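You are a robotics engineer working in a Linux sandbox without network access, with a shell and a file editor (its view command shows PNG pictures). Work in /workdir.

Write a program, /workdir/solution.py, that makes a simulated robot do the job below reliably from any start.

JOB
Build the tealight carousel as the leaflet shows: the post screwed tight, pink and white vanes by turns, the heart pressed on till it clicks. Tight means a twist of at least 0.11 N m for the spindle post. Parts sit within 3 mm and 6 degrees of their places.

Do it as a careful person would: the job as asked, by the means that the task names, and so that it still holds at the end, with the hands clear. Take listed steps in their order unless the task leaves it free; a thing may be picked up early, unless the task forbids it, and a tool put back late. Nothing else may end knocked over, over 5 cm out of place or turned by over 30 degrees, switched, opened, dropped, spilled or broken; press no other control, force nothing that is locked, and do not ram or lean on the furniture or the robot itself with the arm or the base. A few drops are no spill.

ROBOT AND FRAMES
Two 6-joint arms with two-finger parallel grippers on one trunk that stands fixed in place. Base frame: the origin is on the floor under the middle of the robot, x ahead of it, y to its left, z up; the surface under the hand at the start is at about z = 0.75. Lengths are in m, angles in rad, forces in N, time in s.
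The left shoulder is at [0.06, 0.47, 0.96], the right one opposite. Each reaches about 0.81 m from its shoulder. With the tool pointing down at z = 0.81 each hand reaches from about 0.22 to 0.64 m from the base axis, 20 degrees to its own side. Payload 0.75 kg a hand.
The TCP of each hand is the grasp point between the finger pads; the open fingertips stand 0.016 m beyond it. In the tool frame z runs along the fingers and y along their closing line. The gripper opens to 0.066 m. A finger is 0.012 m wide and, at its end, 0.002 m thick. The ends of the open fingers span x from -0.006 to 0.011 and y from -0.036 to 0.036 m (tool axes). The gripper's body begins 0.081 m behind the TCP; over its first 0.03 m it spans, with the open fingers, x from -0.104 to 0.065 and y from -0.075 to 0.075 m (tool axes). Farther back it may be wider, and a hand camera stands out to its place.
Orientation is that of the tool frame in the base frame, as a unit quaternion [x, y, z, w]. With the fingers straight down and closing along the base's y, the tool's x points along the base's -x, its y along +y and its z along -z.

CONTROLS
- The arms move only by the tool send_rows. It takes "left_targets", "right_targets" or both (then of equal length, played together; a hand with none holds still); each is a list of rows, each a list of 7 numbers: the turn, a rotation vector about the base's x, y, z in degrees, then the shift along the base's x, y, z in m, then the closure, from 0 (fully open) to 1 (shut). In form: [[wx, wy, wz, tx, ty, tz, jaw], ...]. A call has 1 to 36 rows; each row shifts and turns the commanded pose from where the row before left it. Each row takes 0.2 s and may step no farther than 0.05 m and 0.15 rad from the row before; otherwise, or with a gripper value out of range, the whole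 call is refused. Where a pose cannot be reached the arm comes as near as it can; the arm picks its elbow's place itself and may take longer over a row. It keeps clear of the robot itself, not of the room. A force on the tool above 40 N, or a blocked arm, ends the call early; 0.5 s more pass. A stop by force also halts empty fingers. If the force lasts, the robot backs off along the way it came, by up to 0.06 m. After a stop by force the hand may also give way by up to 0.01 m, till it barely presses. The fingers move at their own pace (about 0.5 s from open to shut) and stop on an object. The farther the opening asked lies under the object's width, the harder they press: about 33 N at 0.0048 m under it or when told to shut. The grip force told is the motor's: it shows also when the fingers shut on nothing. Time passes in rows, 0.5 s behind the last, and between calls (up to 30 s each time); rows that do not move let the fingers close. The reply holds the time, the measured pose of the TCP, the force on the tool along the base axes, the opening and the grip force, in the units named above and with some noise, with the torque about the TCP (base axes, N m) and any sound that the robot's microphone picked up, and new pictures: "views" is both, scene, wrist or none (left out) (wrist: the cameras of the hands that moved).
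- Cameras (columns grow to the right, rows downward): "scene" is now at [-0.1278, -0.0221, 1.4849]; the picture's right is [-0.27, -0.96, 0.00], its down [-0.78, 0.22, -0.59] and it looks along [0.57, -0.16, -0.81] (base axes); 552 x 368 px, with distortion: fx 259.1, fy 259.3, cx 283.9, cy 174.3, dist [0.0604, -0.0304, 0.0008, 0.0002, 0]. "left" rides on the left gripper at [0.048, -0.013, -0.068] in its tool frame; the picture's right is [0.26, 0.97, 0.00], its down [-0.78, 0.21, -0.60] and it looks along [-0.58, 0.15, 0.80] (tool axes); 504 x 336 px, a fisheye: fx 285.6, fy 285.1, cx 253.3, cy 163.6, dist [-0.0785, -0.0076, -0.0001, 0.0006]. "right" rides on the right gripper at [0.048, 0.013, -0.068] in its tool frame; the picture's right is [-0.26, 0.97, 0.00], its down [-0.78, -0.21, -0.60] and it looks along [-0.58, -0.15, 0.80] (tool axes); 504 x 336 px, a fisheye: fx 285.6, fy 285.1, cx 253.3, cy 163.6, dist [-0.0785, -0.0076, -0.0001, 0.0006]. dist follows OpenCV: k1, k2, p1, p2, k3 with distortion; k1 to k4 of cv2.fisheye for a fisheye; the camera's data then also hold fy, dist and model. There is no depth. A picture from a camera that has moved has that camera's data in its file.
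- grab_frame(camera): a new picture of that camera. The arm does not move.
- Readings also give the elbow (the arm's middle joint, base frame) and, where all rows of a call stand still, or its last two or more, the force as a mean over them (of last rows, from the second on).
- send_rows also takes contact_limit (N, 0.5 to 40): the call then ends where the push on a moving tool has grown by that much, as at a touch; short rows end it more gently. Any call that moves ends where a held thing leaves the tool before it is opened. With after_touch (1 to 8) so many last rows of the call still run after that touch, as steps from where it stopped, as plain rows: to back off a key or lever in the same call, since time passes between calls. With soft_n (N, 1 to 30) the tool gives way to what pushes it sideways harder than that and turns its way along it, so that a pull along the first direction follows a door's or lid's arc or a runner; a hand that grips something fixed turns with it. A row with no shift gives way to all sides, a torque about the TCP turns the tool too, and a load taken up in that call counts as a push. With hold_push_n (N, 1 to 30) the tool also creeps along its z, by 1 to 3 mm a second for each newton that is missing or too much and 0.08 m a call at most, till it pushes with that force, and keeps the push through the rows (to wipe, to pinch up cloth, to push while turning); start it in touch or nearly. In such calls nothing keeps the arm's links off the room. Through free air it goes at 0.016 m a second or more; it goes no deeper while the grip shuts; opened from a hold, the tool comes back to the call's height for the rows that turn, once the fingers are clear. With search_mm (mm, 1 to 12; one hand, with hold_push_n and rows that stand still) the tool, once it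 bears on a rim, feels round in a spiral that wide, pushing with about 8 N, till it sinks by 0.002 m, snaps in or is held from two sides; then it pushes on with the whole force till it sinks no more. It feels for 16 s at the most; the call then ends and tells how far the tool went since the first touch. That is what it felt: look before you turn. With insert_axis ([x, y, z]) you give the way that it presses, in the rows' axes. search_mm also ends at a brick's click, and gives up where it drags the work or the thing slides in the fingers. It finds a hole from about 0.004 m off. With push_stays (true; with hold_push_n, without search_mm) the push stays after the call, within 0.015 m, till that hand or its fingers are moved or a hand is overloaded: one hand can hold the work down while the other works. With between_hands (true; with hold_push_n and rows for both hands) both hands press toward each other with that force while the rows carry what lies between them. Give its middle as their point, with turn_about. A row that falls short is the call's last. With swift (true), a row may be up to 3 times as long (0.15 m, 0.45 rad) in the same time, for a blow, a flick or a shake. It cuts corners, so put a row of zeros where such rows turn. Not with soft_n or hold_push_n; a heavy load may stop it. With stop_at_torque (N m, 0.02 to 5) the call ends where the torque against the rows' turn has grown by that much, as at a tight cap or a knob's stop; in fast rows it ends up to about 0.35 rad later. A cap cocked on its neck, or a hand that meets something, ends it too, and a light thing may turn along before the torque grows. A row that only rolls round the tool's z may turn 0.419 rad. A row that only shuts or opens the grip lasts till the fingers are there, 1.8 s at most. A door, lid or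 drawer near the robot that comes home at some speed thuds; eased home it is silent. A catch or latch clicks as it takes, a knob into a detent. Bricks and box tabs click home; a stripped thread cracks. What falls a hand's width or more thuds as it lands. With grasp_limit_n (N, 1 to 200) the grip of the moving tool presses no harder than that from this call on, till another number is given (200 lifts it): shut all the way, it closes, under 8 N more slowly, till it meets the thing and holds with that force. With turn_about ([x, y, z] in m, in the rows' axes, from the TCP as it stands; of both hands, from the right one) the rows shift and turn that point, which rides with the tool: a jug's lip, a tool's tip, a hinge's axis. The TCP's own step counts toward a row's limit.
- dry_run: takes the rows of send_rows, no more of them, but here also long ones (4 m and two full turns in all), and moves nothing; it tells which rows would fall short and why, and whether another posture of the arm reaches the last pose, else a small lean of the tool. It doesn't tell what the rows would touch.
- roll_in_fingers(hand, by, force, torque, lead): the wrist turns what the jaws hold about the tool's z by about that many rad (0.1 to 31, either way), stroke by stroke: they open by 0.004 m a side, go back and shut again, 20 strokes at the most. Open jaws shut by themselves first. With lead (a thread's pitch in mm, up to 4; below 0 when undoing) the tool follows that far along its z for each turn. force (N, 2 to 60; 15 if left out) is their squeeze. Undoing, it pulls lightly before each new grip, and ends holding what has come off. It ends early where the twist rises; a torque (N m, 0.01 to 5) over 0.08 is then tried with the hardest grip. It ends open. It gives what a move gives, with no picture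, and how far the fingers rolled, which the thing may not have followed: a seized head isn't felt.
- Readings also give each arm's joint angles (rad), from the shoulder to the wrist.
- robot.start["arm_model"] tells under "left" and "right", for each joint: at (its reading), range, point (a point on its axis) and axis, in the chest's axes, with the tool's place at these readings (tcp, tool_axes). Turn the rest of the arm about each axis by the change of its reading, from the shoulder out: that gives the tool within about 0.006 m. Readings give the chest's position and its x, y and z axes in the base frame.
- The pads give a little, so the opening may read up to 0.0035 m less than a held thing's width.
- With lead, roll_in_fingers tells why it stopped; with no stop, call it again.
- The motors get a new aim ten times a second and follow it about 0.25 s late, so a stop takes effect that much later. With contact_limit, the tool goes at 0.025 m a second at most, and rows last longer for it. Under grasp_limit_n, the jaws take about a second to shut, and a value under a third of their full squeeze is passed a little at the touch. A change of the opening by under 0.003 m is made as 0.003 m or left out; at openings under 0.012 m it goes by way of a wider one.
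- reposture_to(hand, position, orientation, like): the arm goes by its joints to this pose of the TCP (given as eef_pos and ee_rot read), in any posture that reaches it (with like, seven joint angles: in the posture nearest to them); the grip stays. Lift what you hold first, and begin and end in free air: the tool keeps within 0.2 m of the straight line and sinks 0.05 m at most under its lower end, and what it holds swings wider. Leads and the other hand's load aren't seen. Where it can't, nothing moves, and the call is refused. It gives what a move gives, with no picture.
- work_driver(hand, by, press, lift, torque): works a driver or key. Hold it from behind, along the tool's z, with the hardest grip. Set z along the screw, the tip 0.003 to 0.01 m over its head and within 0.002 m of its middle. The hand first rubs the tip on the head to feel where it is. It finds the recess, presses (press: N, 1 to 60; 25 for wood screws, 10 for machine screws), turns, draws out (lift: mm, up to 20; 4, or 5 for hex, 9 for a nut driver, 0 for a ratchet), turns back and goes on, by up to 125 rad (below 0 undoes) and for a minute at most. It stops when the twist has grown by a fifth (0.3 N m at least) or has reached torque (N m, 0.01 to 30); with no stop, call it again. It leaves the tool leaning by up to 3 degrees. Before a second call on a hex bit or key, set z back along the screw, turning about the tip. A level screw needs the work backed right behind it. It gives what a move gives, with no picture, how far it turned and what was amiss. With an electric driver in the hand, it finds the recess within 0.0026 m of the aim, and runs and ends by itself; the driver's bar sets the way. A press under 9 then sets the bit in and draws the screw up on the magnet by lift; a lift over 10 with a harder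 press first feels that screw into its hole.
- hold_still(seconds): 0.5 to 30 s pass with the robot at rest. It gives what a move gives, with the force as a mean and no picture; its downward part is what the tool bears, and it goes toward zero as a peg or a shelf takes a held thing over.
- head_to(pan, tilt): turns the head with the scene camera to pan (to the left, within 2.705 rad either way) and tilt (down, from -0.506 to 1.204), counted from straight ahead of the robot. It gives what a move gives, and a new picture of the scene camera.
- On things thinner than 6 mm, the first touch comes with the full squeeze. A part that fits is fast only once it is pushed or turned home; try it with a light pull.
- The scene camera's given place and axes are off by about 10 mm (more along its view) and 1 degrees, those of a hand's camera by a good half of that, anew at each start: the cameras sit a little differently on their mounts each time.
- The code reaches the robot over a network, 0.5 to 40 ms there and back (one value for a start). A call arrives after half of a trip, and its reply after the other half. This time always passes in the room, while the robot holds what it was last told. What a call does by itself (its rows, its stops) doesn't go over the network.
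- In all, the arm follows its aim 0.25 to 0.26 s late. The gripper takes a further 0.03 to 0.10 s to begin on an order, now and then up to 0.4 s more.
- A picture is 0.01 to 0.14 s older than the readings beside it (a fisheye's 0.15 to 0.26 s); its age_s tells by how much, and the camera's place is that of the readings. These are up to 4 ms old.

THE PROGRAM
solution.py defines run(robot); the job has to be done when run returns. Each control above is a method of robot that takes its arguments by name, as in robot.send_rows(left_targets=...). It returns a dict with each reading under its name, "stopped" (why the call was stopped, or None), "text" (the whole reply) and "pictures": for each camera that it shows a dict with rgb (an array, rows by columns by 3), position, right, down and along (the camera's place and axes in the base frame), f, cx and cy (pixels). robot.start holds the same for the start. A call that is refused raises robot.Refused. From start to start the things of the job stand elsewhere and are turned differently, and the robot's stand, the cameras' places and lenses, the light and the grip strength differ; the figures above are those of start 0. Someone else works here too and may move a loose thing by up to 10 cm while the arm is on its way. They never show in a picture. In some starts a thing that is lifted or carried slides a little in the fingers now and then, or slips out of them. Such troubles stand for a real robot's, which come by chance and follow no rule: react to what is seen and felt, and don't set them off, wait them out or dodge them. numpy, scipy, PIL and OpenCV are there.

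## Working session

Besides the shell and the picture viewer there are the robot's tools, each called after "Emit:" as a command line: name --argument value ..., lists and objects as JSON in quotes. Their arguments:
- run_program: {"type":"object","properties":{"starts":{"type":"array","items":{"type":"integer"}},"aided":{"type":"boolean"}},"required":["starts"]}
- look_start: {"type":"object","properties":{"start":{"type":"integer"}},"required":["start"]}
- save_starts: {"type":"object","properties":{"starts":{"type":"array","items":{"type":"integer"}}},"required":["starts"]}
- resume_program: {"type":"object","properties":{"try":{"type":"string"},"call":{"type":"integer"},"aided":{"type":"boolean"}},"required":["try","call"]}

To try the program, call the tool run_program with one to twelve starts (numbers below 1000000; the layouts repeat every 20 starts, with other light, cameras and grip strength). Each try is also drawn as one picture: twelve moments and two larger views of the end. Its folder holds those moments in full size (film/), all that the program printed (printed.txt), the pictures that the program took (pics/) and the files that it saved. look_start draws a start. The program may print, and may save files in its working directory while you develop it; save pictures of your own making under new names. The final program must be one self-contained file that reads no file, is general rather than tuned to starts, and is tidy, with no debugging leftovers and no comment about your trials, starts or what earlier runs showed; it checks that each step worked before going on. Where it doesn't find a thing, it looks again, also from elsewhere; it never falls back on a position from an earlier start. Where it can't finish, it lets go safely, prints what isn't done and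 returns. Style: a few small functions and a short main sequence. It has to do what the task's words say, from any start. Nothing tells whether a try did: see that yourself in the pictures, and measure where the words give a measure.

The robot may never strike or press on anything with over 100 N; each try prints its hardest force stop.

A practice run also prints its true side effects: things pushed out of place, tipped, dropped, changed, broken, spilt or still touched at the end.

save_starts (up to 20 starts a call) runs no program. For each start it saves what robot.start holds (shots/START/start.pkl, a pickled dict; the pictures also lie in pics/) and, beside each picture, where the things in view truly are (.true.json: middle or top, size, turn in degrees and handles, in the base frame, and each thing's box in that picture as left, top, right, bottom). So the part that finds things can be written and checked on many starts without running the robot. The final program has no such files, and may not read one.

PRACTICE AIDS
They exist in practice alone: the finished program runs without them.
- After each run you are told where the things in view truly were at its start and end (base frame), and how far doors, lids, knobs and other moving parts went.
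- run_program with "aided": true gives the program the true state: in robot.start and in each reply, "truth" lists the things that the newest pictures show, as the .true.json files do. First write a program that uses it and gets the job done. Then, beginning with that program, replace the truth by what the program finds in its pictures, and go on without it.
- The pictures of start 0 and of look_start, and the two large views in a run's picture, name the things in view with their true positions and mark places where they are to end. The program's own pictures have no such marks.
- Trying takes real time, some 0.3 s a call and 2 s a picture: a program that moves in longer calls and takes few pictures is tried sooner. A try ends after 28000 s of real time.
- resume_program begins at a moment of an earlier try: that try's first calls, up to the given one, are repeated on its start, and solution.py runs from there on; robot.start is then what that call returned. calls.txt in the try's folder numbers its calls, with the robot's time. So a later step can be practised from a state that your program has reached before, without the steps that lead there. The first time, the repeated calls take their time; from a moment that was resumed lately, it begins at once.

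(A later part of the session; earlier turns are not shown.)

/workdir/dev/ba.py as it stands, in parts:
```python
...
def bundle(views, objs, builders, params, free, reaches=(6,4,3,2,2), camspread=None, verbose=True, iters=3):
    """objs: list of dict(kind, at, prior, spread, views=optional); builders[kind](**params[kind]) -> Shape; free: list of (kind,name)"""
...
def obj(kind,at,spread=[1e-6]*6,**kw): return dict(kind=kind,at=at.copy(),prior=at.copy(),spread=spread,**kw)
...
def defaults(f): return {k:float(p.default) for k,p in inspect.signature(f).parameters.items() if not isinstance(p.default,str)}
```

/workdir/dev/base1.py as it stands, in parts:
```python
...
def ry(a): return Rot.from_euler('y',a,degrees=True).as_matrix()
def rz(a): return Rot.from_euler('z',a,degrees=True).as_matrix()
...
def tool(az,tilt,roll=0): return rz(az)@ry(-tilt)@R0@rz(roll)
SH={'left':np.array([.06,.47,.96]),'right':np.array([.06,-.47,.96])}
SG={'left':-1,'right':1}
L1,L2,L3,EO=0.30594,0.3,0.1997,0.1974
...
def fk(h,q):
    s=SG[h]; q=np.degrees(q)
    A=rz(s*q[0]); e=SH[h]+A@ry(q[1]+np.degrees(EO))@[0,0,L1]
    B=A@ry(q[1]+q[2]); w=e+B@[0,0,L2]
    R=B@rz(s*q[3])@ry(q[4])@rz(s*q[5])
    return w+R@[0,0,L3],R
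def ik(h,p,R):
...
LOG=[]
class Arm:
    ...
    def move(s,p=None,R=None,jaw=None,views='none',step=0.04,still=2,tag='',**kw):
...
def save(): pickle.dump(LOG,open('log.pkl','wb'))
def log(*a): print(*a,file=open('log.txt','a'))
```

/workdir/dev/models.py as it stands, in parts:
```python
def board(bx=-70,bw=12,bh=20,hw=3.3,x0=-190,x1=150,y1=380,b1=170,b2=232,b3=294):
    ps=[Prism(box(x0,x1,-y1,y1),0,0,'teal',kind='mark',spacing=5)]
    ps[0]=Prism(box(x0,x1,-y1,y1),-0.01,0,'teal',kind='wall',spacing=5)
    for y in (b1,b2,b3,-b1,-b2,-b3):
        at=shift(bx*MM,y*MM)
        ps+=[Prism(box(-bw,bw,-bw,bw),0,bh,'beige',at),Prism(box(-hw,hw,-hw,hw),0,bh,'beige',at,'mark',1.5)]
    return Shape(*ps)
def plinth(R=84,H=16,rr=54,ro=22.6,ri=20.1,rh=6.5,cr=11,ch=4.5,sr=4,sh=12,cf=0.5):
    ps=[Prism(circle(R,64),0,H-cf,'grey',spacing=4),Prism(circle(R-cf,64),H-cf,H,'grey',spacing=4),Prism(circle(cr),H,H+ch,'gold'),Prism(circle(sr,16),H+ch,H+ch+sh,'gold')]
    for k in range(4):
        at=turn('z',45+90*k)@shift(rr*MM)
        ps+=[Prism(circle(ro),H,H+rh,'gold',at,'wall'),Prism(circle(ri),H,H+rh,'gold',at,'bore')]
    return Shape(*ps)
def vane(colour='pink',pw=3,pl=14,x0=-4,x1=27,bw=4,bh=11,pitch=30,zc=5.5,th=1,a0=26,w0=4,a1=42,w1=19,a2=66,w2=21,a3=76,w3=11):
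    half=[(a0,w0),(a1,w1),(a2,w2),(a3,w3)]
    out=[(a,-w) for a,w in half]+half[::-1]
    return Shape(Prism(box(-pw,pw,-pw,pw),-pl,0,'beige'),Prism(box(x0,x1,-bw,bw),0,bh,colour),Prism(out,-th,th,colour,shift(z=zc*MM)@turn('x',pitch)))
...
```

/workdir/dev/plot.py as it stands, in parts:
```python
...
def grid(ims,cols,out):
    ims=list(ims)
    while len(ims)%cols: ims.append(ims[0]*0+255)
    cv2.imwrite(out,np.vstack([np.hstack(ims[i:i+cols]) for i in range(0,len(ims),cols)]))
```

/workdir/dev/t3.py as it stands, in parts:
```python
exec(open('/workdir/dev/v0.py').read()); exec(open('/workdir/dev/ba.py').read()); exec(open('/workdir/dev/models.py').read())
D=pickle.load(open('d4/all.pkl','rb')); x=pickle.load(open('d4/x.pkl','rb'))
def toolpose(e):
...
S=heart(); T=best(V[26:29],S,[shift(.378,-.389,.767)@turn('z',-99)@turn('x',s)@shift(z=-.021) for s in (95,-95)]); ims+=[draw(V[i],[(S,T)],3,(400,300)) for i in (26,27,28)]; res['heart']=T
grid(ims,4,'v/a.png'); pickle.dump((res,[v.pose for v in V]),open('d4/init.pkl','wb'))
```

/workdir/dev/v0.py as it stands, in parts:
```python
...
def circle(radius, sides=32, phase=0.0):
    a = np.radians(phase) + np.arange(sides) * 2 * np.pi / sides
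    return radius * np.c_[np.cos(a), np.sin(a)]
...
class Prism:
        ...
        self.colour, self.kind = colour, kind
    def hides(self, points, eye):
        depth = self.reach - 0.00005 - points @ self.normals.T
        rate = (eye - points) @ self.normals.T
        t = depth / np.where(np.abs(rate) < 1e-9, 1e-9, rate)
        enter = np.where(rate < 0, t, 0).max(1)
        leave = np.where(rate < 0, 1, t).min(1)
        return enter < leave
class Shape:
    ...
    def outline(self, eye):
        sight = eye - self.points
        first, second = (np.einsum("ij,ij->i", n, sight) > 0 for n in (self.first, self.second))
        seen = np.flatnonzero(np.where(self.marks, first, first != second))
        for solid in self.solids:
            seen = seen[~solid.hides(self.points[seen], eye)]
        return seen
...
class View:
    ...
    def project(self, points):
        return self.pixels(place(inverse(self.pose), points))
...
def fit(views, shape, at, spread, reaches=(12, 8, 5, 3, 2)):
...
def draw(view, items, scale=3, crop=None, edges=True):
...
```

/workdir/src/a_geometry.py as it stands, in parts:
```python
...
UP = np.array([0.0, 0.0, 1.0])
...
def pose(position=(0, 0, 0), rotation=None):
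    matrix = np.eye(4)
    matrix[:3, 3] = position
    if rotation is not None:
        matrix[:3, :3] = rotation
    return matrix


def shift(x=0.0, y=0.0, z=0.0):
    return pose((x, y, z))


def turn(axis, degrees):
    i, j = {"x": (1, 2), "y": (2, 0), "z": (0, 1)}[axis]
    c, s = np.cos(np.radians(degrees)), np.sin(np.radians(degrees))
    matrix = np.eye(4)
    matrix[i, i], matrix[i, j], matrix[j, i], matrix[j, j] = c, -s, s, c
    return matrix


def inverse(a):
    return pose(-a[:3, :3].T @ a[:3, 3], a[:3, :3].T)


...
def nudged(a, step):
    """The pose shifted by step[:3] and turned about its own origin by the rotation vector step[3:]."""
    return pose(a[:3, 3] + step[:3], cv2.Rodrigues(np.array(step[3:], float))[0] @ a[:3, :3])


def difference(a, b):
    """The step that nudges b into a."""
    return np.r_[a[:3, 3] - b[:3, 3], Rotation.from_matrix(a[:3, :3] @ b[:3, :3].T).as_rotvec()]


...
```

View /workdir/v/a.png

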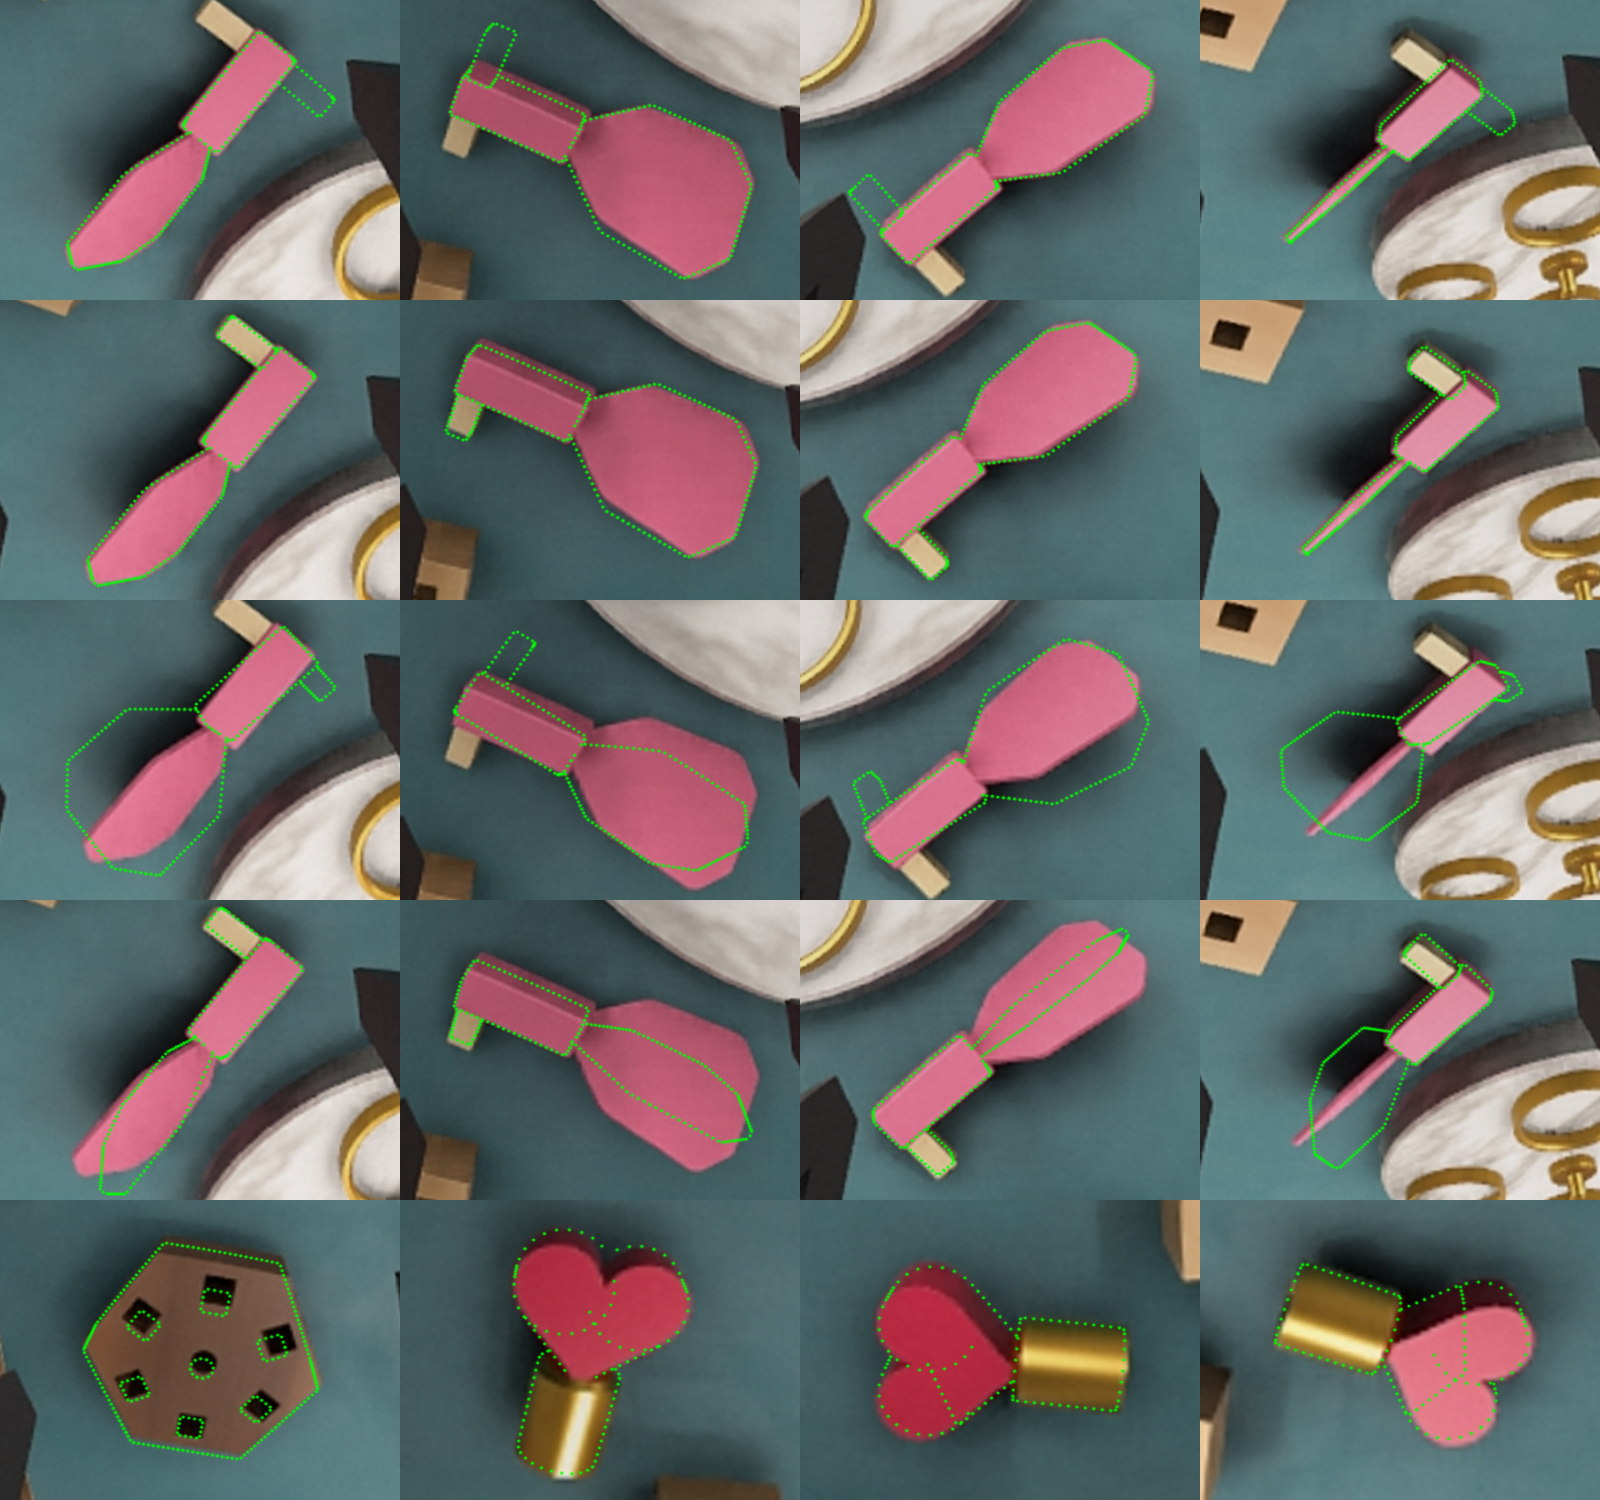

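```bash
cd /workdir; python3 - <<'E'
s=open('dev/v0.py').read()
s=s.replace("""    def hides(self, points, eye):
        depth = self.reach - 0.00005 - points @ self.normals.T""","""    def hides(self, points, eye, behind=0):
        points = points + (points-eye)*np.reshape(behind,(-1,1))
        depth = self.reach - 0.00005 - points @ self.normals.T""")
s=s.replace("seen = seen[~solid.hides(self.points[seen], eye)]","seen = seen[~solid.hides(self.points[seen], eye, (self.colour[seen]==solid.colour)&~self.marks[seen])]")
open('dev/v0.py','w').write(s)
E
cat > dev/t4.py <<'E'
exec(open('/workdir/dev/v0.py').read()); exec(open('/workdir/dev/ba.py').read()); exec(open('/workdir/dev/models.py').read())
D=pickle.load(open('d4/all.pkl','rb')); res,poses=pickle.load(open('d4/init.pkl','rb'))
T0=shift(.49,-.065,.759); scene=Shape(*board().prisms,*plinth().prisms,*[Prism(circle(r),a,b,'gold',shift(.09,.15)) for r,a,b in((10,0,12),(6.5,12,85),(12.5,85,102))])
idx=list(range(33))+list(range(39,51)); V=[]
rng=np.random.default_rng(0)
for i in idx:
    v=View(D[i]['pic'])
    if i<33: v.pose=poses[i]
    else:
        c=[]
        for k in range(25):
            P0=v.pose.copy(); v.pose=nudged(P0,rng.normal(size=6)*([.004]*3+[.035]*3)*(k>0))
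            T,q,sd=fit([v],scene,T0,[.02]*3+[.05]*3,(20,12,8,5,3)); c.append((q,T0@inverse(T)@v.pose)); v.pose=P0
        q,P=max(c,key=lambda a:a[0]); d=difference(P,v.pose); print(i,round(q,2),(d[:3]*1000).round(1),np.degrees(d[3:]).round(1)); v.pose=P
    V.append(v)
# finger masks
for h,sel in (('right',[k for k,i in enumerate(idx) if i<33]),('left',[k for k,i in enumerate(idx) if i>33])):
    m=np.percentile([V[k].maps['dark'] for k in sel],25,axis=0)>0.3
    mx=np.max([V[k].rgb.mean(2) for k in sel],0)<105
    m=cv2.dilate((m|mx).astype(np.uint8),np.ones((7,7))).astype(np.float32)
    for k in sel: V[k].mask=m
pickle.dump((idx,[v.pose for v in V],[v.mask for v in V[:1]+V[-1:]]),open('d4/init2.pkl','wb'))
E
python3 dev/t4.py; cat > dev/t5.py <<'E'
exec(open('/workdir/dev/v0.py').read()); exec(open('/workdir/dev/ba.py').read()); exec(open('/workdir/dev/models.py').read())
D=pickle.load(open('d4/all.pkl','rb')); res,_=pickle.load(open('d4/init.pkl','rb')); idx,poses,masks=pickle.load(open('d4/init2.pkl','rb'))
V=[View(D[i]['pic'],p) for i,p in zip(idx,poses)]
for v,i in zip(V,idx): v.mask=masks[i>33]
T0=shift(.49,-.065,.759); fr=[.003]*3+[.1]*3; flat=[.002,.002,1e-6,1e-6,1e-6,1]
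vz=lambda c,yaw,roll: shift(*c)@turn('z',yaw)@turn('x',roll)@shift(-.036,0,-.0015)
W=lambda **k: vane('white',**k)
objs=[obj('board',T0,range=.45),obj('plinth',T0),obj('vane',res[30,-75],fr,range=.22),obj('hub',shift(.543,-.379,.759)@turn('z',-10),flat,range=.22),obj('heart',res['heart'],fr,range=.22),
 obj('post',shift(.58,.085,.759),[1e-6]*6),obj('vane',vz((.456,.167,.78),0,0),fr,range=.22),obj('wvane',vz((.515,-.29,.77),7,-75),fr,range=.22),obj('wvane',vz((.552,.16,.77),55,-75),fr,range=.22),
 obj('tea',shift(.305,-.192,.759),flat,range=.22),obj('tea',shift(.318,-.108,.759),flat,range=.22),obj('tea',shift(.386,.081,.759),flat,range=.22)]
B=dict(board=board,plinth=plinth,vane=vane,wvane=W,hub=hub,heart=heart,post=post,tea=tea)
P={k:defaults(vane if k=='wvane' else f) for k,f in B.items()}; P['hub']['hr']=22; P['hub']['hw']=3.6
free=[(k,n) for k in P for n in P[k] if (k,n) not in [('board','y1'),('board','b1'),('board','b2'),('board','b3'),('vane','x0'),('wvane','x0')]]
free+=[('vane','x0'),('wvane','x0')]
bundle(V,objs,B,P,free,reaches=(8,6,4,3,2,2),camspread=[.005]*3+[.02]*3)
for o in objs: print(o['kind'],o['at'][:3,3],Rotation.from_matrix(o['at'][:3,:3]).as_euler('ZYX',degrees=True).round(1))
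pickle.dump((idx,[v.pose for v in V],[v.sd for v in V],P,objs),open('d4/ba.pkl','wb'))
S={k:B[k](**P[k]) for k in P}
ims=[draw(V[idx.index(i)],[(S[objs[j]['kind']],objs[j]['at'])],sc,(480,360)) for i,j,sc in [(16,2,2.7),(17,2,2.7),(19,2,2.7),(41,6,2.7),(22,7,2.7),(24,7,2.5),(11,3,2.8),(27,4,4),(28,4,4),(49,5,1.3),(48,5,1.4),(29,9,4)]]
grid(ims,4,'v/a.png')
E
time python3 dev/t5.py
```

```text
39 0.33 [-6.   6.2 10.4] [-0.2 -1.  -0.1]
40 0.34 [ 9.5  3.1 10.8] [-0.3  0.8 -0.6]
41 0.62 [-5.1 -6.7 10.7] [ 1.1 -0.3 -0.2]
42 0.76 [ 2.7 -1.8 12.9] [ 0.6  1.  -0.5]
43 0.33 [-9.7  9.8  5. ] [-0.3 -1.2 -0.3]
44 0.66 [-4.5 10.8  8.1] [-0.8 -0.7 -0.6]
45 0.67 [-11.1   6.6   6.2] [ 0.1 -1.3 -0. ]
46 0.36 [-7.5  7.2  9.7] [-0.2 -1.3 -0.3]
47 0.72 [-8.9 10.3  3.3] [-0.4 -1.1 -0.3]
48 0.74 [-9.5  9.7  2. ] [-0.4 -1.3 -0.1]
49 0.63 [-8.2  9.8  2.6] [-0.4 -1.1 -0.4]
50 0.49 [-8.5 10.2  3.8] [-0.5 -1.2 -0.4]Traceback (most recent call last):
  File "/workdir/dev/t5.py", line 15, in <module>
    bundle(V,objs,B,P,free,reaches=(8,6,4,3,2,2),camspread=[.005]*3+[.02]*3)
    ~~~~~~^^^^^^^^^^^^^^^^^^^^^^^^^^^^^^^^^^^^^^^^^^^^^^^^^^^^^^^^^^^^^^^^^^
  File "<string>", line 10, in bundle
  File "<string>", line 7, in build
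  File "<string>", line 6, in board
  File "<string>", line 23, in __init__
StopIteration

real	0m0.937s
user	0m0.934s
sys	0m0.179s
```

```bash
cd /workdir; python3 - <<'E'
s=open('dev/models.py').read()
s=s.replace("""    ps=[Prism(box(x0,x1,-y1,y1),0,0,'teal',kind='mark',spacing=5)]
    ps[0]=Prism(box(x0,x1,-y1,y1),-0.01,0,'teal',kind='wall',spacing=5)""","""    ps=[Prism(box(x0,x1,-y1,y1),-0.01,0,'teal',kind='wall',spacing=5)]""")
open('dev/models.py','w').write(s)
E
time python3 dev/t5.py
```

```text
reach 8 n 34658 median 0.328 inl 0.84
reach 6 n 34740 median 0.265 inl 0.86
reach 4 n 34562 median 0.241 inl 0.88
reach 3 n 34424 median 0.226 inl 0.89
reach 2 n 34326 median 0.215 inl 0.89
reach 2 n 34314 median 0.215 inl 0.89
board bx=-70.11(0.05) bw=12.28(0.02) bh=19.94(0.06) hw=3.71(0.03) x0=-189.29(0.09) x1=148.89(0.12)
plinth R=83.55(0.05) H=16.20(0.06) rr=53.80(0.02) ro=22.58(0.02) ri=19.93(0.02) rh=6.37(0.04) cr=11.01(0.04) ch=4.33(0.11) sr=3.86(0.09) sh=11.73(0.18) cf=0.97(0.09)
vane pw=3.51(0.04) pl=13.11(0.13) x1=27.70(0.13) bw=4.78(0.05) bh=12.60(0.08) pitch=27.90(0.37) zc=6.40(0.09) th=0.90(0.06) a0=26.17(1.35) w0=4.05(1.23) a1=40.29(0.19) w1=16.94(0.10) a2=68.12(0.14) w2=20.79(0.08) a3=76.02(0.09) w3=12.04(0.14) x0=-4.21(0.09)
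wvane pw=3.55(0.04) pl=13.29(0.15) x1=27.54(0.12) bw=4.84(0.07) bh=12.36(0.11) pitch=27.75(0.48) zc=6.29(0.12) th=0.86(0.08) a0=25.67(1.35) w0=3.68(1.24) a1=40.20(0.20) w1=16.99(0.10) a2=67.83(0.17) w2=20.89(0.09) a3=75.95(0.10) w3=11.97(0.19) x0=-4.28(0.08)
hub R=32.79(0.04) H=18.05(0.09) hr=21.03(0.04) hw=3.82(0.02) cr=3.50(0.07)
heart fr=7.79(0.06) fh=17.89(0.17) th=6.26(0.28) lr=7.29(0.14) lx=7.63(0.12) lz=35.09(0.18) tip=18.34(0.28) sx=12.31(0.50) sz=29.11(0.50)
post fr=11.79(0.06) fh=15.27(0.20) sr=6.72(0.03) c0=76.69(0.10) cr=12.13(0.05) c1=95.39(0.10) pr=2.79(0.07) top=136.86(0.29)
tea R=19.11(0.36) H=15.76(0.12)
board [ 0.49  -0.065  0.759] [ 0.  0. -0.]
plinth [ 0.49  -0.065  0.759] [-0. -0.  0.]
vane [ 0.4238 -0.1734  0.7663] [-10.4  -5.9 -74.9]
hub [ 0.543  -0.3794  0.759 ] [-10.  -0.  -0.]
heart [ 0.3988 -0.3932  0.7679] [-99.3   0.   94.2]
post [0.58  0.085 0.759] [-0. -0.  0.]
vane [0.4201 0.1669 0.7798] [0.1 1.7 0.1]
wvane [ 0.4799 -0.2951  0.7665] [  6.9  -5.8 -74.5]
wvane [0.5319 0.1309 0.7666] [ 54.7  -6.  -74.3]
tea [ 0.3046 -0.1919  0.759 ] [12.7 -0.   0. ]
tea [ 0.3177 -0.108   0.759 ] [3.4 0.  0. ]
tea [0.3861 0.0809 0.759 ] [-20.9   0.   -0. ]
real	0m27.905s
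user	0m27.675s
sys	0m0.528s
```

View /workdir/v/a.png

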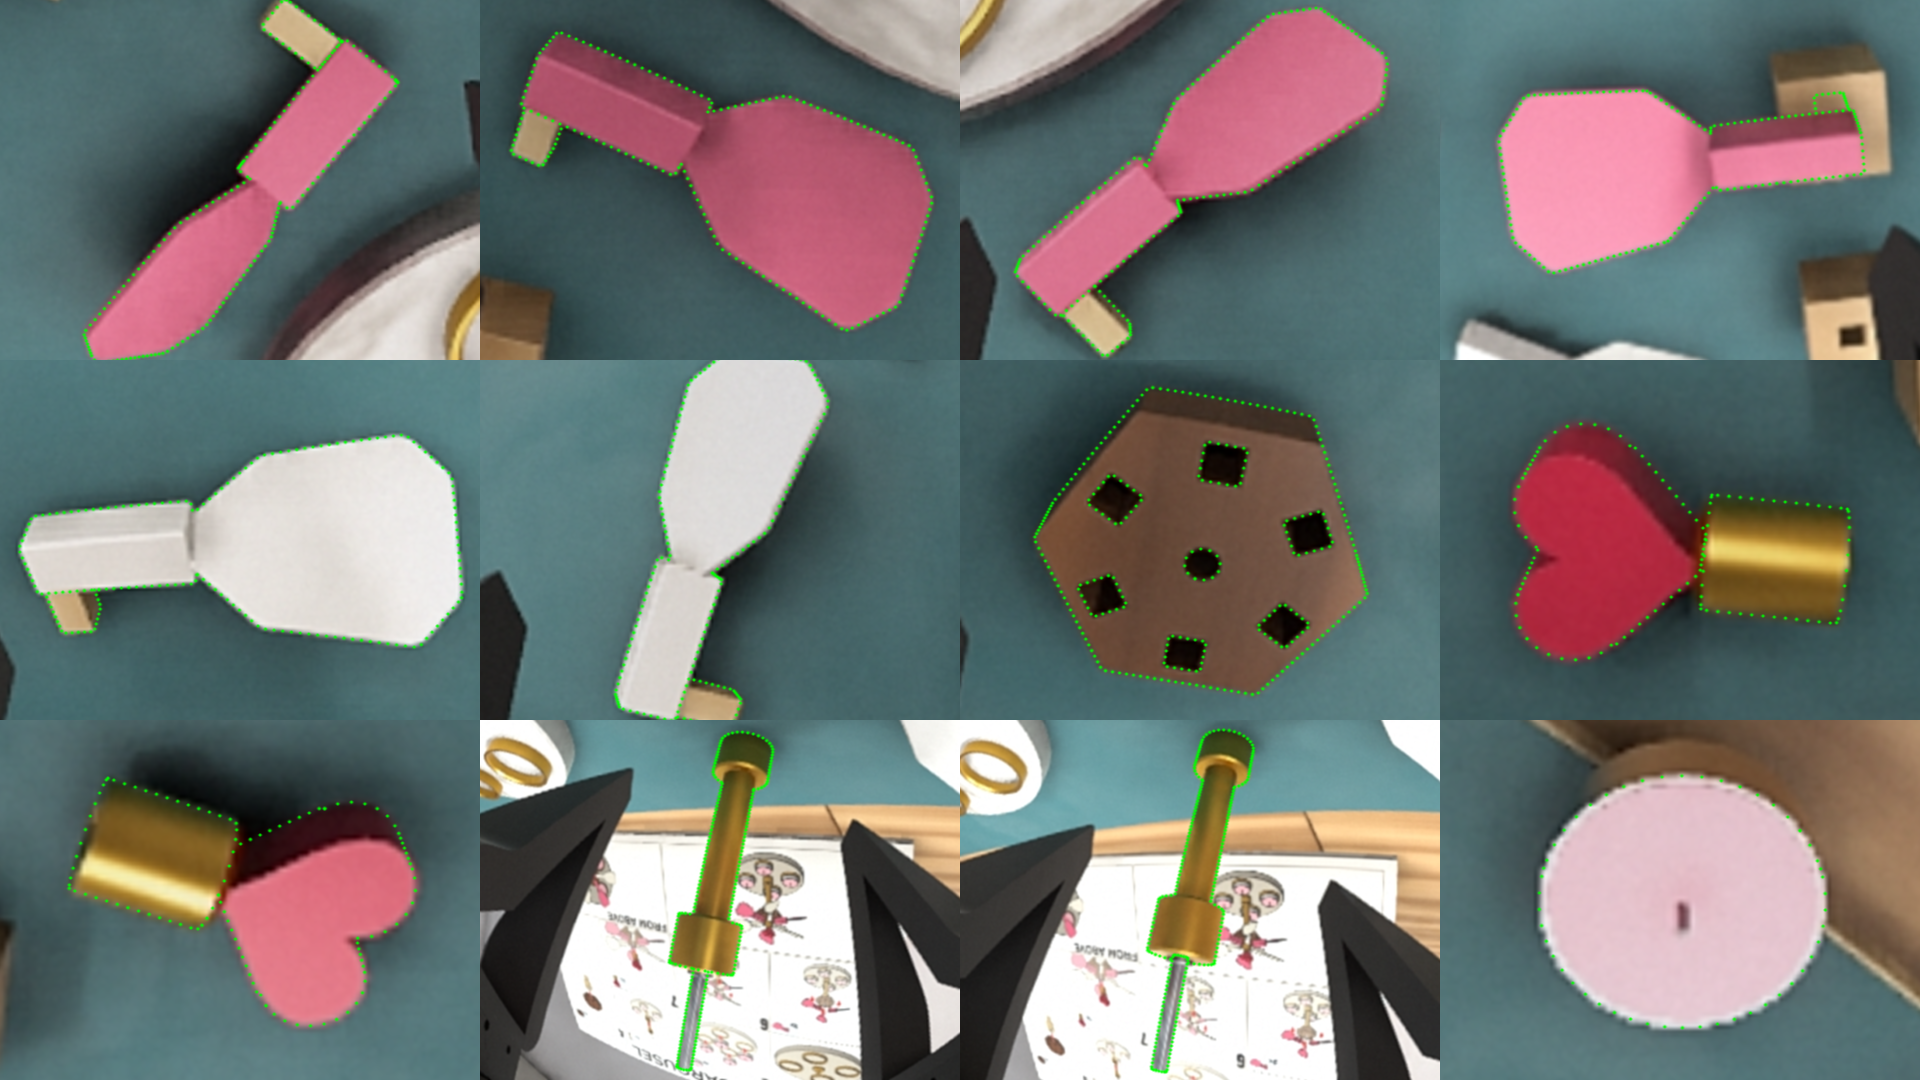

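```bash
cd /workdir; cat > dev/t6.py <<'E'
exec(open('/workdir/dev/base1.py').read()); exec(open('/workdir/dev/v0.py').read())
from scipy.optimize import least_squares
D=pickle.load(open('d4/all.pkl','rb')); idx,C,sd,P,objs=pickle.load(open('d4/ba.pkl','rb'))
def toolpose(e):
    r=e['r'];h=e['h']; return pose(r[h+'_eef_pos'],Rotation.from_quat(r[h+'_ee_rot']).as_matrix())
def frames(h,q):
    s=SG[h]; q=np.degrees(q)
    A=rz(s*q[0]); e=SH[h]+A@ry(q[1]+np.degrees(EO))@[0,0,L1]
    B=A@ry(q[1]+q[2]); w=e+B@[0,0,L2]; B2=B@rz(s*q[3]); R=B2@ry(q[4])
    return [SH[h],SH[h],e,w,w,w],[s*UP,A[:,1],A[:,1],s*B[:,2],B2[:,1],s*R[:,2]],e,w,w+R[:,2]*L3
def grav(h,q):
    pts,axs,e,w,t=frames(h,q)
    masses=[((SH[h]+e)/2,0.8,1),((e+w)/2,0.75,2),(w+(t-w)*0.45,0.9,5)]
    return np.array([sum(axs[j]@np.cross(c-pts[j],[0,0,-9.81*m]) for c,m,k in masses if j<=k) for j in range(6)])
for h in ('right','left'):
  sel=[k for k,i in enumerate(idx) if D[i]['h']==h]
  Ts=[toolpose(D[idx[k]]) for k in sel]; Cs=[View(D[idx[k]]['pic']).pose for k in sel]; Q=[ik(h,T[:3,3],T[:3,:3]) for T in Ts]
  mounts=np.array([difference(inverse(T)@c,inverse(Ts[0])@Cs[0]) for T,c in zip(Ts,Cs)]); print('given mount scatter',mounts.std(0)*1000, np.mean([(inverse(T)@c)[:3,3] for T,c in zip(Ts,Cs)],0))
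  M0=nudged(inverse(Ts[0])@Cs[0],mounts.mean(0))
  for name,use,given in [('offs',range(12),0),('offs',range(12),1),('offs+grav',range(18),0),('offs+grav',range(18),1),('offs+grav+base',range(24),0),('offs+grav+base',range(24),1),('offs+base',list(range(12))+list(range(18,24)),1)]:
    use=list(use)
    def pred(y,q,T,c):
        x=np.zeros(24); x[use]=y
        p,R=fk(h,q+x[:6]+x[12:18]*grav(h,q))
        Tt=pose(p,R); Tt=shift(*SH[h])@nudged(np.eye(4),x[18:24])@shift(*-SH[h])@Tt
        return Tt@nudged(inverse(T)@c if given else M0,x[6:12])
    pri=np.r_[[.05]*6,[.006]*3,[.012]*3,[.02]*6,[.005]*3,[.01]*3][use]
    def res(y): return np.concatenate([difference(C[k],pred(y,q,T,c))/(sd[k]+([.0003]*3+[.001]*3)) for k,q,T,c in zip(sel,Q,Ts,Cs)]+[y/pri])
    r=least_squares(res,np.zeros(len(use)),loss='soft_l1'); y=r.x
    E=np.array([difference(C[k],pred(y,q,T,c)) for k,q,T,c in zip(sel,Q,Ts,Cs)])
    print(h,name,given,'cost',round(r.cost,1),'rms mm/mrad',(np.sqrt(np.median(E**2,0))*1480).round(2)); print('    ',(y*1000).round(1))
E
python3 dev/t6.py
```

```text
given mount scatter [0.3761 0.3158 0.1869 1.1526 1.1163 0.8666] [ 0.0476  0.0125 -0.067 ]
right offs 0 cost 51.6 rms mm/mrad [0.49 0.57 0.27 1.76 1.93 2.1 ]
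     [  9.3   1.2  -0.7 -28.2   0.5 -62.4  -6.7  -0.8  -1.9   1.1 -10.4  -2.4]
right offs 1 cost 47.3 rms mm/mrad [0.52 0.47 0.3  1.05 1.28 1.64]
     [ 10.4   0.1  -0.9 -29.7   1.5 -60.9  -6.7  -0.9  -1.4   1.  -10.4  -1.8]
right offs+grav 0 cost 49.4 rms mm/mrad [0.38 0.38 0.34 1.84 2.18 2.09]
     [  9.3  -2.    6.2 -28.2   0.9 -62.5  -6.7  -0.8  -1.9   1.1 -10.4  -2.4   0.    0.5  -2.2  -1.8  -1.    0. ]
right offs+grav 1 cost 44.5 rms mm/mrad [0.46 0.36 0.34 1.28 1.56 1.59]
     [ 10.4  -4.9   6.8 -29.6   2.1 -60.9  -6.7  -0.9  -1.2   1.  -10.4  -1.8   0.    0.7  -2.4  -0.1  -0.7   0. ]
right offs+grav+base 0 cost 41.6 rms mm/mrad [0.31 0.32 0.17 1.93 1.36 2.22]
     [  8.4 -11.9  10.3 -27.    1.1 -63.7  -6.7  -0.8  -2.3   1.  -10.6  -2.4   0.    0.7  -1.8  -3.4  -3.1   0.    1.    1.   -1.3  -2.8   2.4   0.3]
right offs+grav+base 1 cost 32.7 rms mm/mrad [0.24 0.27 0.21 1.55 1.3  1.6 ]
     [  8.6 -10.    9.2 -27.6  -0.6 -63.   -6.6  -0.9  -1.3   0.8 -10.7  -2.3  -0.    0.4  -1.2  -0.9  -2.8   0.    0.8   1.3   0.1  -3.4   2.    0.3]
right offs+base 1 cost 34.0 rms mm/mrad [0.23 0.3  0.17 1.54 1.25 1.7 ]
     [  8.5  -5.6   6.3 -27.8  -2.8 -63.   -6.6  -0.9  -0.9   0.9 -10.8  -2.2   0.7   1.4   1.1  -3.1   1.8   0.3]
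given mount scatter [0.3219 0.3632 0.188  1.0126 0.831  0.755 ] [ 0.0472 -0.0124 -0.0677]
left offs 0 cost 22.0 rms mm/mrad [0.74 0.28 0.33 2.1  1.68 2.  ]
     [  0.2   2.5  -4.1  -3.2   5.   -3.9   8.8   2.  -10.3  -0.9 -19.4  -0.4]
left offs 1 cost 22.1 rms mm/mrad [0.62 0.19 0.32 2.5  1.26 2.06]
     [  0.6   0.6  -1.3  -3.7   3.3  -3.2   8.6   2.1 -10.   -0.7 -18.9  -0.5]
left offs+grav 0 cost 19.8 rms mm/mrad [0.5  0.29 0.31 1.88 1.96 2.08]
     [  0.2  -0.3  13.6  -3.3   5.1  -3.8   8.8   2.  -10.7  -0.9 -18.9  -0.4   0.    0.5  -5.2  -9.5  -4.1   0. ]
left offs+grav 1 cost 20.3 rms mm/mrad [0.53 0.24 0.46 1.69 1.34 1.92]
     [  0.7  -2.5  14.1  -4.    3.2  -3.    8.5   2.1 -10.4  -0.5 -18.2  -0.6   0.    0.5  -4.5  -4.6  -4.4   0. ]
left offs+grav+base 0 cost 18.7 rms mm/mrad [0.34 0.24 0.27 2.02 1.9  2.28]
     [ -1.5   4.2  15.4  -3.4   0.6  -5.3   8.8   2.  -10.2  -0.5 -18.7  -0.3   0.    0.5  -3.6  -6.2  -4.6  -0.    0.5  -1.4   1.1  -4.8  -5.8   0.1]
left offs+grav+base 1 cost 19.2 rms mm/mrad [0.51 0.2  0.33 1.96 1.32 2.03]
     [ -0.8   5.1  15.4  -3.7  -0.9  -4.3   8.6   2.2  -9.9  -0.1 -18.1  -0.4  -0.    0.4  -3.7  -1.8  -4.6   0.   -0.   -0.9   1.5  -3.9  -5.4   0. ]
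left offs+base 1 cost 20.7 rms mm/mrad [0.55 0.21 0.23 2.59 0.89 2.11]
     [ -0.6   7.5   3.8  -3.   -2.3  -4.5   8.6   2.1  -9.3  -0.3 -18.6  -0.3   0.1  -0.8   2.1  -3.6  -5.4   0. ]
```

```bash
cd /workdir
cat dev/base1.py > solution.py; cat >> solution.py <<'E'
def jmove(A,p,R,**kw):
    q0=ik(A.h,A.p,A.R); q1=ik(A.h,np.array(p),R)
    n=max(1,int(np.ceil(np.abs(q1-q0).max()/0.8)))
    for i in range(1,n+1): A.move(*fk(A.h,q0+(q1-q0)*i/n),still=3 if i==n else 0)
def run(robot):
    L=Arm(robot,'left'); Q=Arm(robot,'right')
    jmove(Q,[0.36,-0.17,0.93],tool(62,50))
    for pos,az,t,rolls in [([0.44,0.02,0.90],-50,0,(0,45,90,135,165,-45,-90,-135)),([0.45,0.0,0.93],-50,35,(-135,-90,-45,0,45,90,135)),([0.42,-0.04,0.96],-50,20,(135,90,45,0,-45,-90,-135))]:
        for roll in rolls:
            jmove(L,pos,tool(az,t,roll))
            r=robot.grab_frame(camera='right'); LOG.append(dict(h='right',tag='other',r=r))
    jmove(L,[0.44,0.05,0.97],tool(-50,10))
    jmove(L,[0.55,0.2,1.05],tool(-20,50))
    for j in (0,0.2,0.4,0.6,0.8,1.0,0): L.move(jaw=j,still=4,views='wrist',tag='finger')
    save()
E
```

```text
(no output)
```

Emit:
run_program --starts '[0]' --aided true

```text
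start 0: the program ran to its end; ended at 66 s after 55 calls; force stops 0; side effects: none; picture: runs/006_start0/film.png
truly, at the start (base frame, m): pink tealight middle [0.386, 0.081, 0.77], turned -117.0 degrees; pink tealight middle [0.346, -0.031, 0.77], turned -105.0 degrees; pink tealight middle [0.318, -0.108, 0.77], turned -34.0 degrees; pink tealight middle [0.305, -0.192, 0.77], turned 0.0 degrees; rotor hub middle [0.543, -0.379, 0.768], turned -10.0 degrees; pink vane middle [0.459, -0.179, 0.77], turned -10.0 degrees; white vane middle [0.552, 0.16, 0.77], turned 55.0 degrees; pink vane middle [0.456, 0.167, 0.78], turned 0.0 degrees; white vane middle [0.515, -0.29, 0.77], turned 7.0 degrees; pink vane middle [0.449, -0.438, 0.766], turned -162.0 degrees; white vane middle [0.501, 0.248, 0.77], turned 149.0 degrees; spindle post middle [0.58, 0.085, 0.828], turned -90.0 degrees; heart finial middle [0.378, -0.389, 0.767], turned -99.0 degrees; carousel kit board middle [0.47, -0.065, 0.764], turned -90.0 degrees; carousel plinth middle [0.49, -0.065, 0.775], turned -90.0 degrees
truly, at the end (base frame, m): pink tealight middle [0.386, 0.081, 0.77], turned -117.0 degrees; pink tealight middle [0.346, -0.031, 0.77], turned -105.0 degrees; pink tealight middle [0.318, -0.108, 0.77], turned -34.0 degrees; pink tealight middle [0.305, -0.192, 0.77], turned 0.0 degrees; rotor hub middle [0.543, -0.379, 0.768], turned -10.0 degrees; pink vane middle [0.459, -0.179, 0.77], turned -10.0 degrees; white vane middle [0.552, 0.16, 0.77], turned 55.0 degrees; pink vane middle [0.456, 0.167, 0.78], turned 0.0 degrees; white vane middle [0.515, -0.29, 0.77], turned 7.0 degrees; pink vane middle [0.449, -0.438, 0.766], turned -162.0 degrees; white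 vane middle [0.501, 0.248, 0.77], turned 149.0 degrees; spindle post middle [0.58, 0.085, 0.828], turned -90.0 degrees; heart finial middle [0.378, -0.389, 0.767], turned -99.0 degrees; carousel kit board middle [0.47, -0.065, 0.764], turned -90.0 degrees; carousel plinth middle [0.49, -0.065, 0.775], turned -90.0 degrees; carousel leaflet middle [0.789, -0.062, 0.883], turned -93.0 degrees
SKIP [0.3976 0.007  0.9351]
SKIP [0.44 0.02 0.9 ]
SKIP [0.3828 0.0045 0.9463]
SKIP [0.4121 0.0104 0.9236]
SKIP [0.44 0.02 0.9 ]
SKIP [0.3976 0.007  0.9351]
SKIP [0.4192 0.0125 0.9178]
SKIP [0.44 0.02 0.9 ]
SKIP [0.3921 0.0059 0.9393]
SKIP [0.4085 0.0095 0.9265]
SKIP [0.4245 0.0142 0.9134]
SKIP [0.44 0.02 0.9 ]
SKIP [0.3888 0.0054 0.9419]
SKIP [0.402  0.0079 0.9317]
SKIP [0.415  0.0112 0.9213]
SKIP [0.4277 0.0153 0.9107]
SKIP [0.44 0.02 0.9 ]
SKIP [0.44 0.02 0.9 ]
SKIP [0.4085 0.0095 0.9265]
SKIP [0.44 0.02 0.9 ]
SKIP [0.3976 0.007  0.9351]
SKIP [0.4192 0.0125 0.9178]
SKIP [0.44 0.02 0.9 ]
```

```bash
cd /workdir; cat > dev/t7.py <<'E'
exec(open('/workdir/dev/base1.py').read()); exec(open('/workdir/dev/v0.py').read())
L=[e for e in pickle.load(open('runs/006_start0/log.pkl','rb')) if e['tag']=='other'][8:]
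X={'right':np.array([10.4,0.1,-0.9,-29.7,1.5,-60.9,-6.7,-0.9,-1.4,1.,-10.4,-1.8])/1000,'left':np.array([0.6,0.6,-1.3,-3.7,3.3,-3.2,8.6,2.1,-10.,-0.7,-18.9,-0.5])/1000}
def rd(r,h): return pose(r[h+'_eef_pos'],Rotation.from_quat(r[h+'_ee_rot']).as_matrix())
def true(r,h):
    T=rd(r,h); return pose(*fk(h,ik(h,T[:3,3],T[:3,:3])+X[h][:6]))
ims=[];Vs=[]
for e in L:
    r=e['r']; v=View(r['pictures']['right']); v.pose=true(r,'right')@nudged(inverse(rd(r,'right'))@v.pose,X['right'][6:])
    v.pose=inverse(true(r,'left'))@v.pose; Vs.append(v)
    im=cv2.resize(v.rgb.astype(np.uint8)[...,::-1],None,fx=1,fy=1)
    im=(255*(im/255.)**0.6).astype(np.uint8)
    o=v.project(np.zeros(3))
    for k in range(3): cv2.line(im,tuple(o.round().astype(int)),tuple(v.project(np.eye(3)[k]*0.02).round().astype(int)),[(0,0,255),(0,255,0),(255,0,0)][k])
    ims.append(im[::-1,::-1])
grid(ims[:12],4,'v/a.png')
E
python3 dev/t7.py
```

```text
Traceback (most recent call last):
  File "/workdir/dev/t7.py", line 9, in <module>
    r=e['r']; v=View(r['pictures']['right']); v.pose=true(r,'right')@nudged(inverse(rd(r,'right'))@v.pose,X['right'][6:])
                                                     ~~~~^^^^^^^^^^^
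  File "/workdir/dev/t7.py", line 6, in true
    T=rd(r,h); return pose(*fk(h,ik(h,T[:3,3],T[:3,:3])+X[h][:6]))
  File "/workdir/dev/t7.py", line 4, in rd
    def rd(r,h): return pose(r[h+'_eef_pos'],Rotation.from_quat(r[h+'_ee_rot']).as_matrix())
                             ~^^^^^^^^^^^^^^
KeyError: 'right_eef_pos'
```

View /workdir/v/a.png

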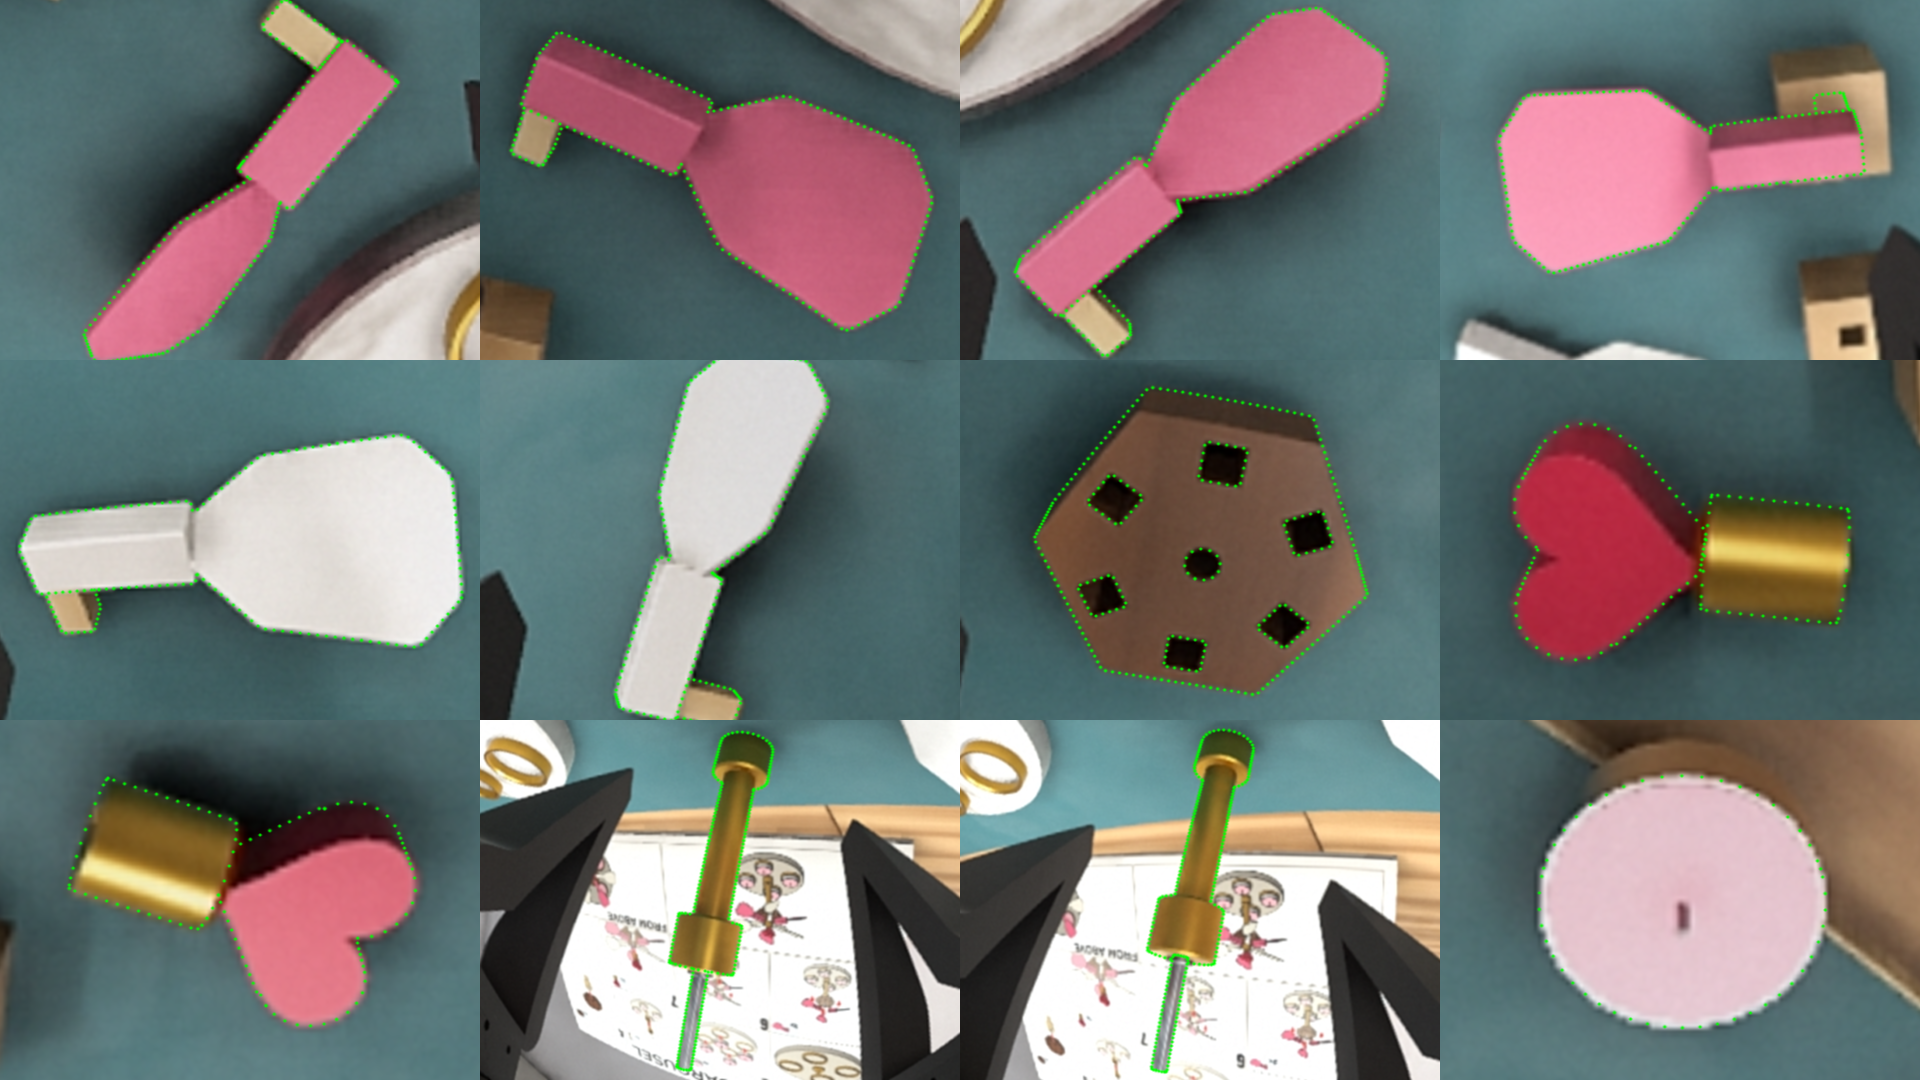

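```bash
cd /workdir; rm -f v/*.png; python3 - <<'E'
s=open('dev/t7.py').read()
s=s.replace("L=[e for e in pickle.load(open('runs/006_start0/log.pkl','rb')) if e['tag']=='other'][8:]","A=pickle.load(open('runs/006_start0/log.pkl','rb')); L=[dict(r=dict(A[i-1]['r'],pictures=e['r']['pictures'])) for i,e in enumerate(A) if e['tag']=='other' and A[i-1]['tag']!='other'][-14:]")
open('dev/t7.py','w').write(s)
E
python3 dev/t7.py
```

```text
(no output)
```

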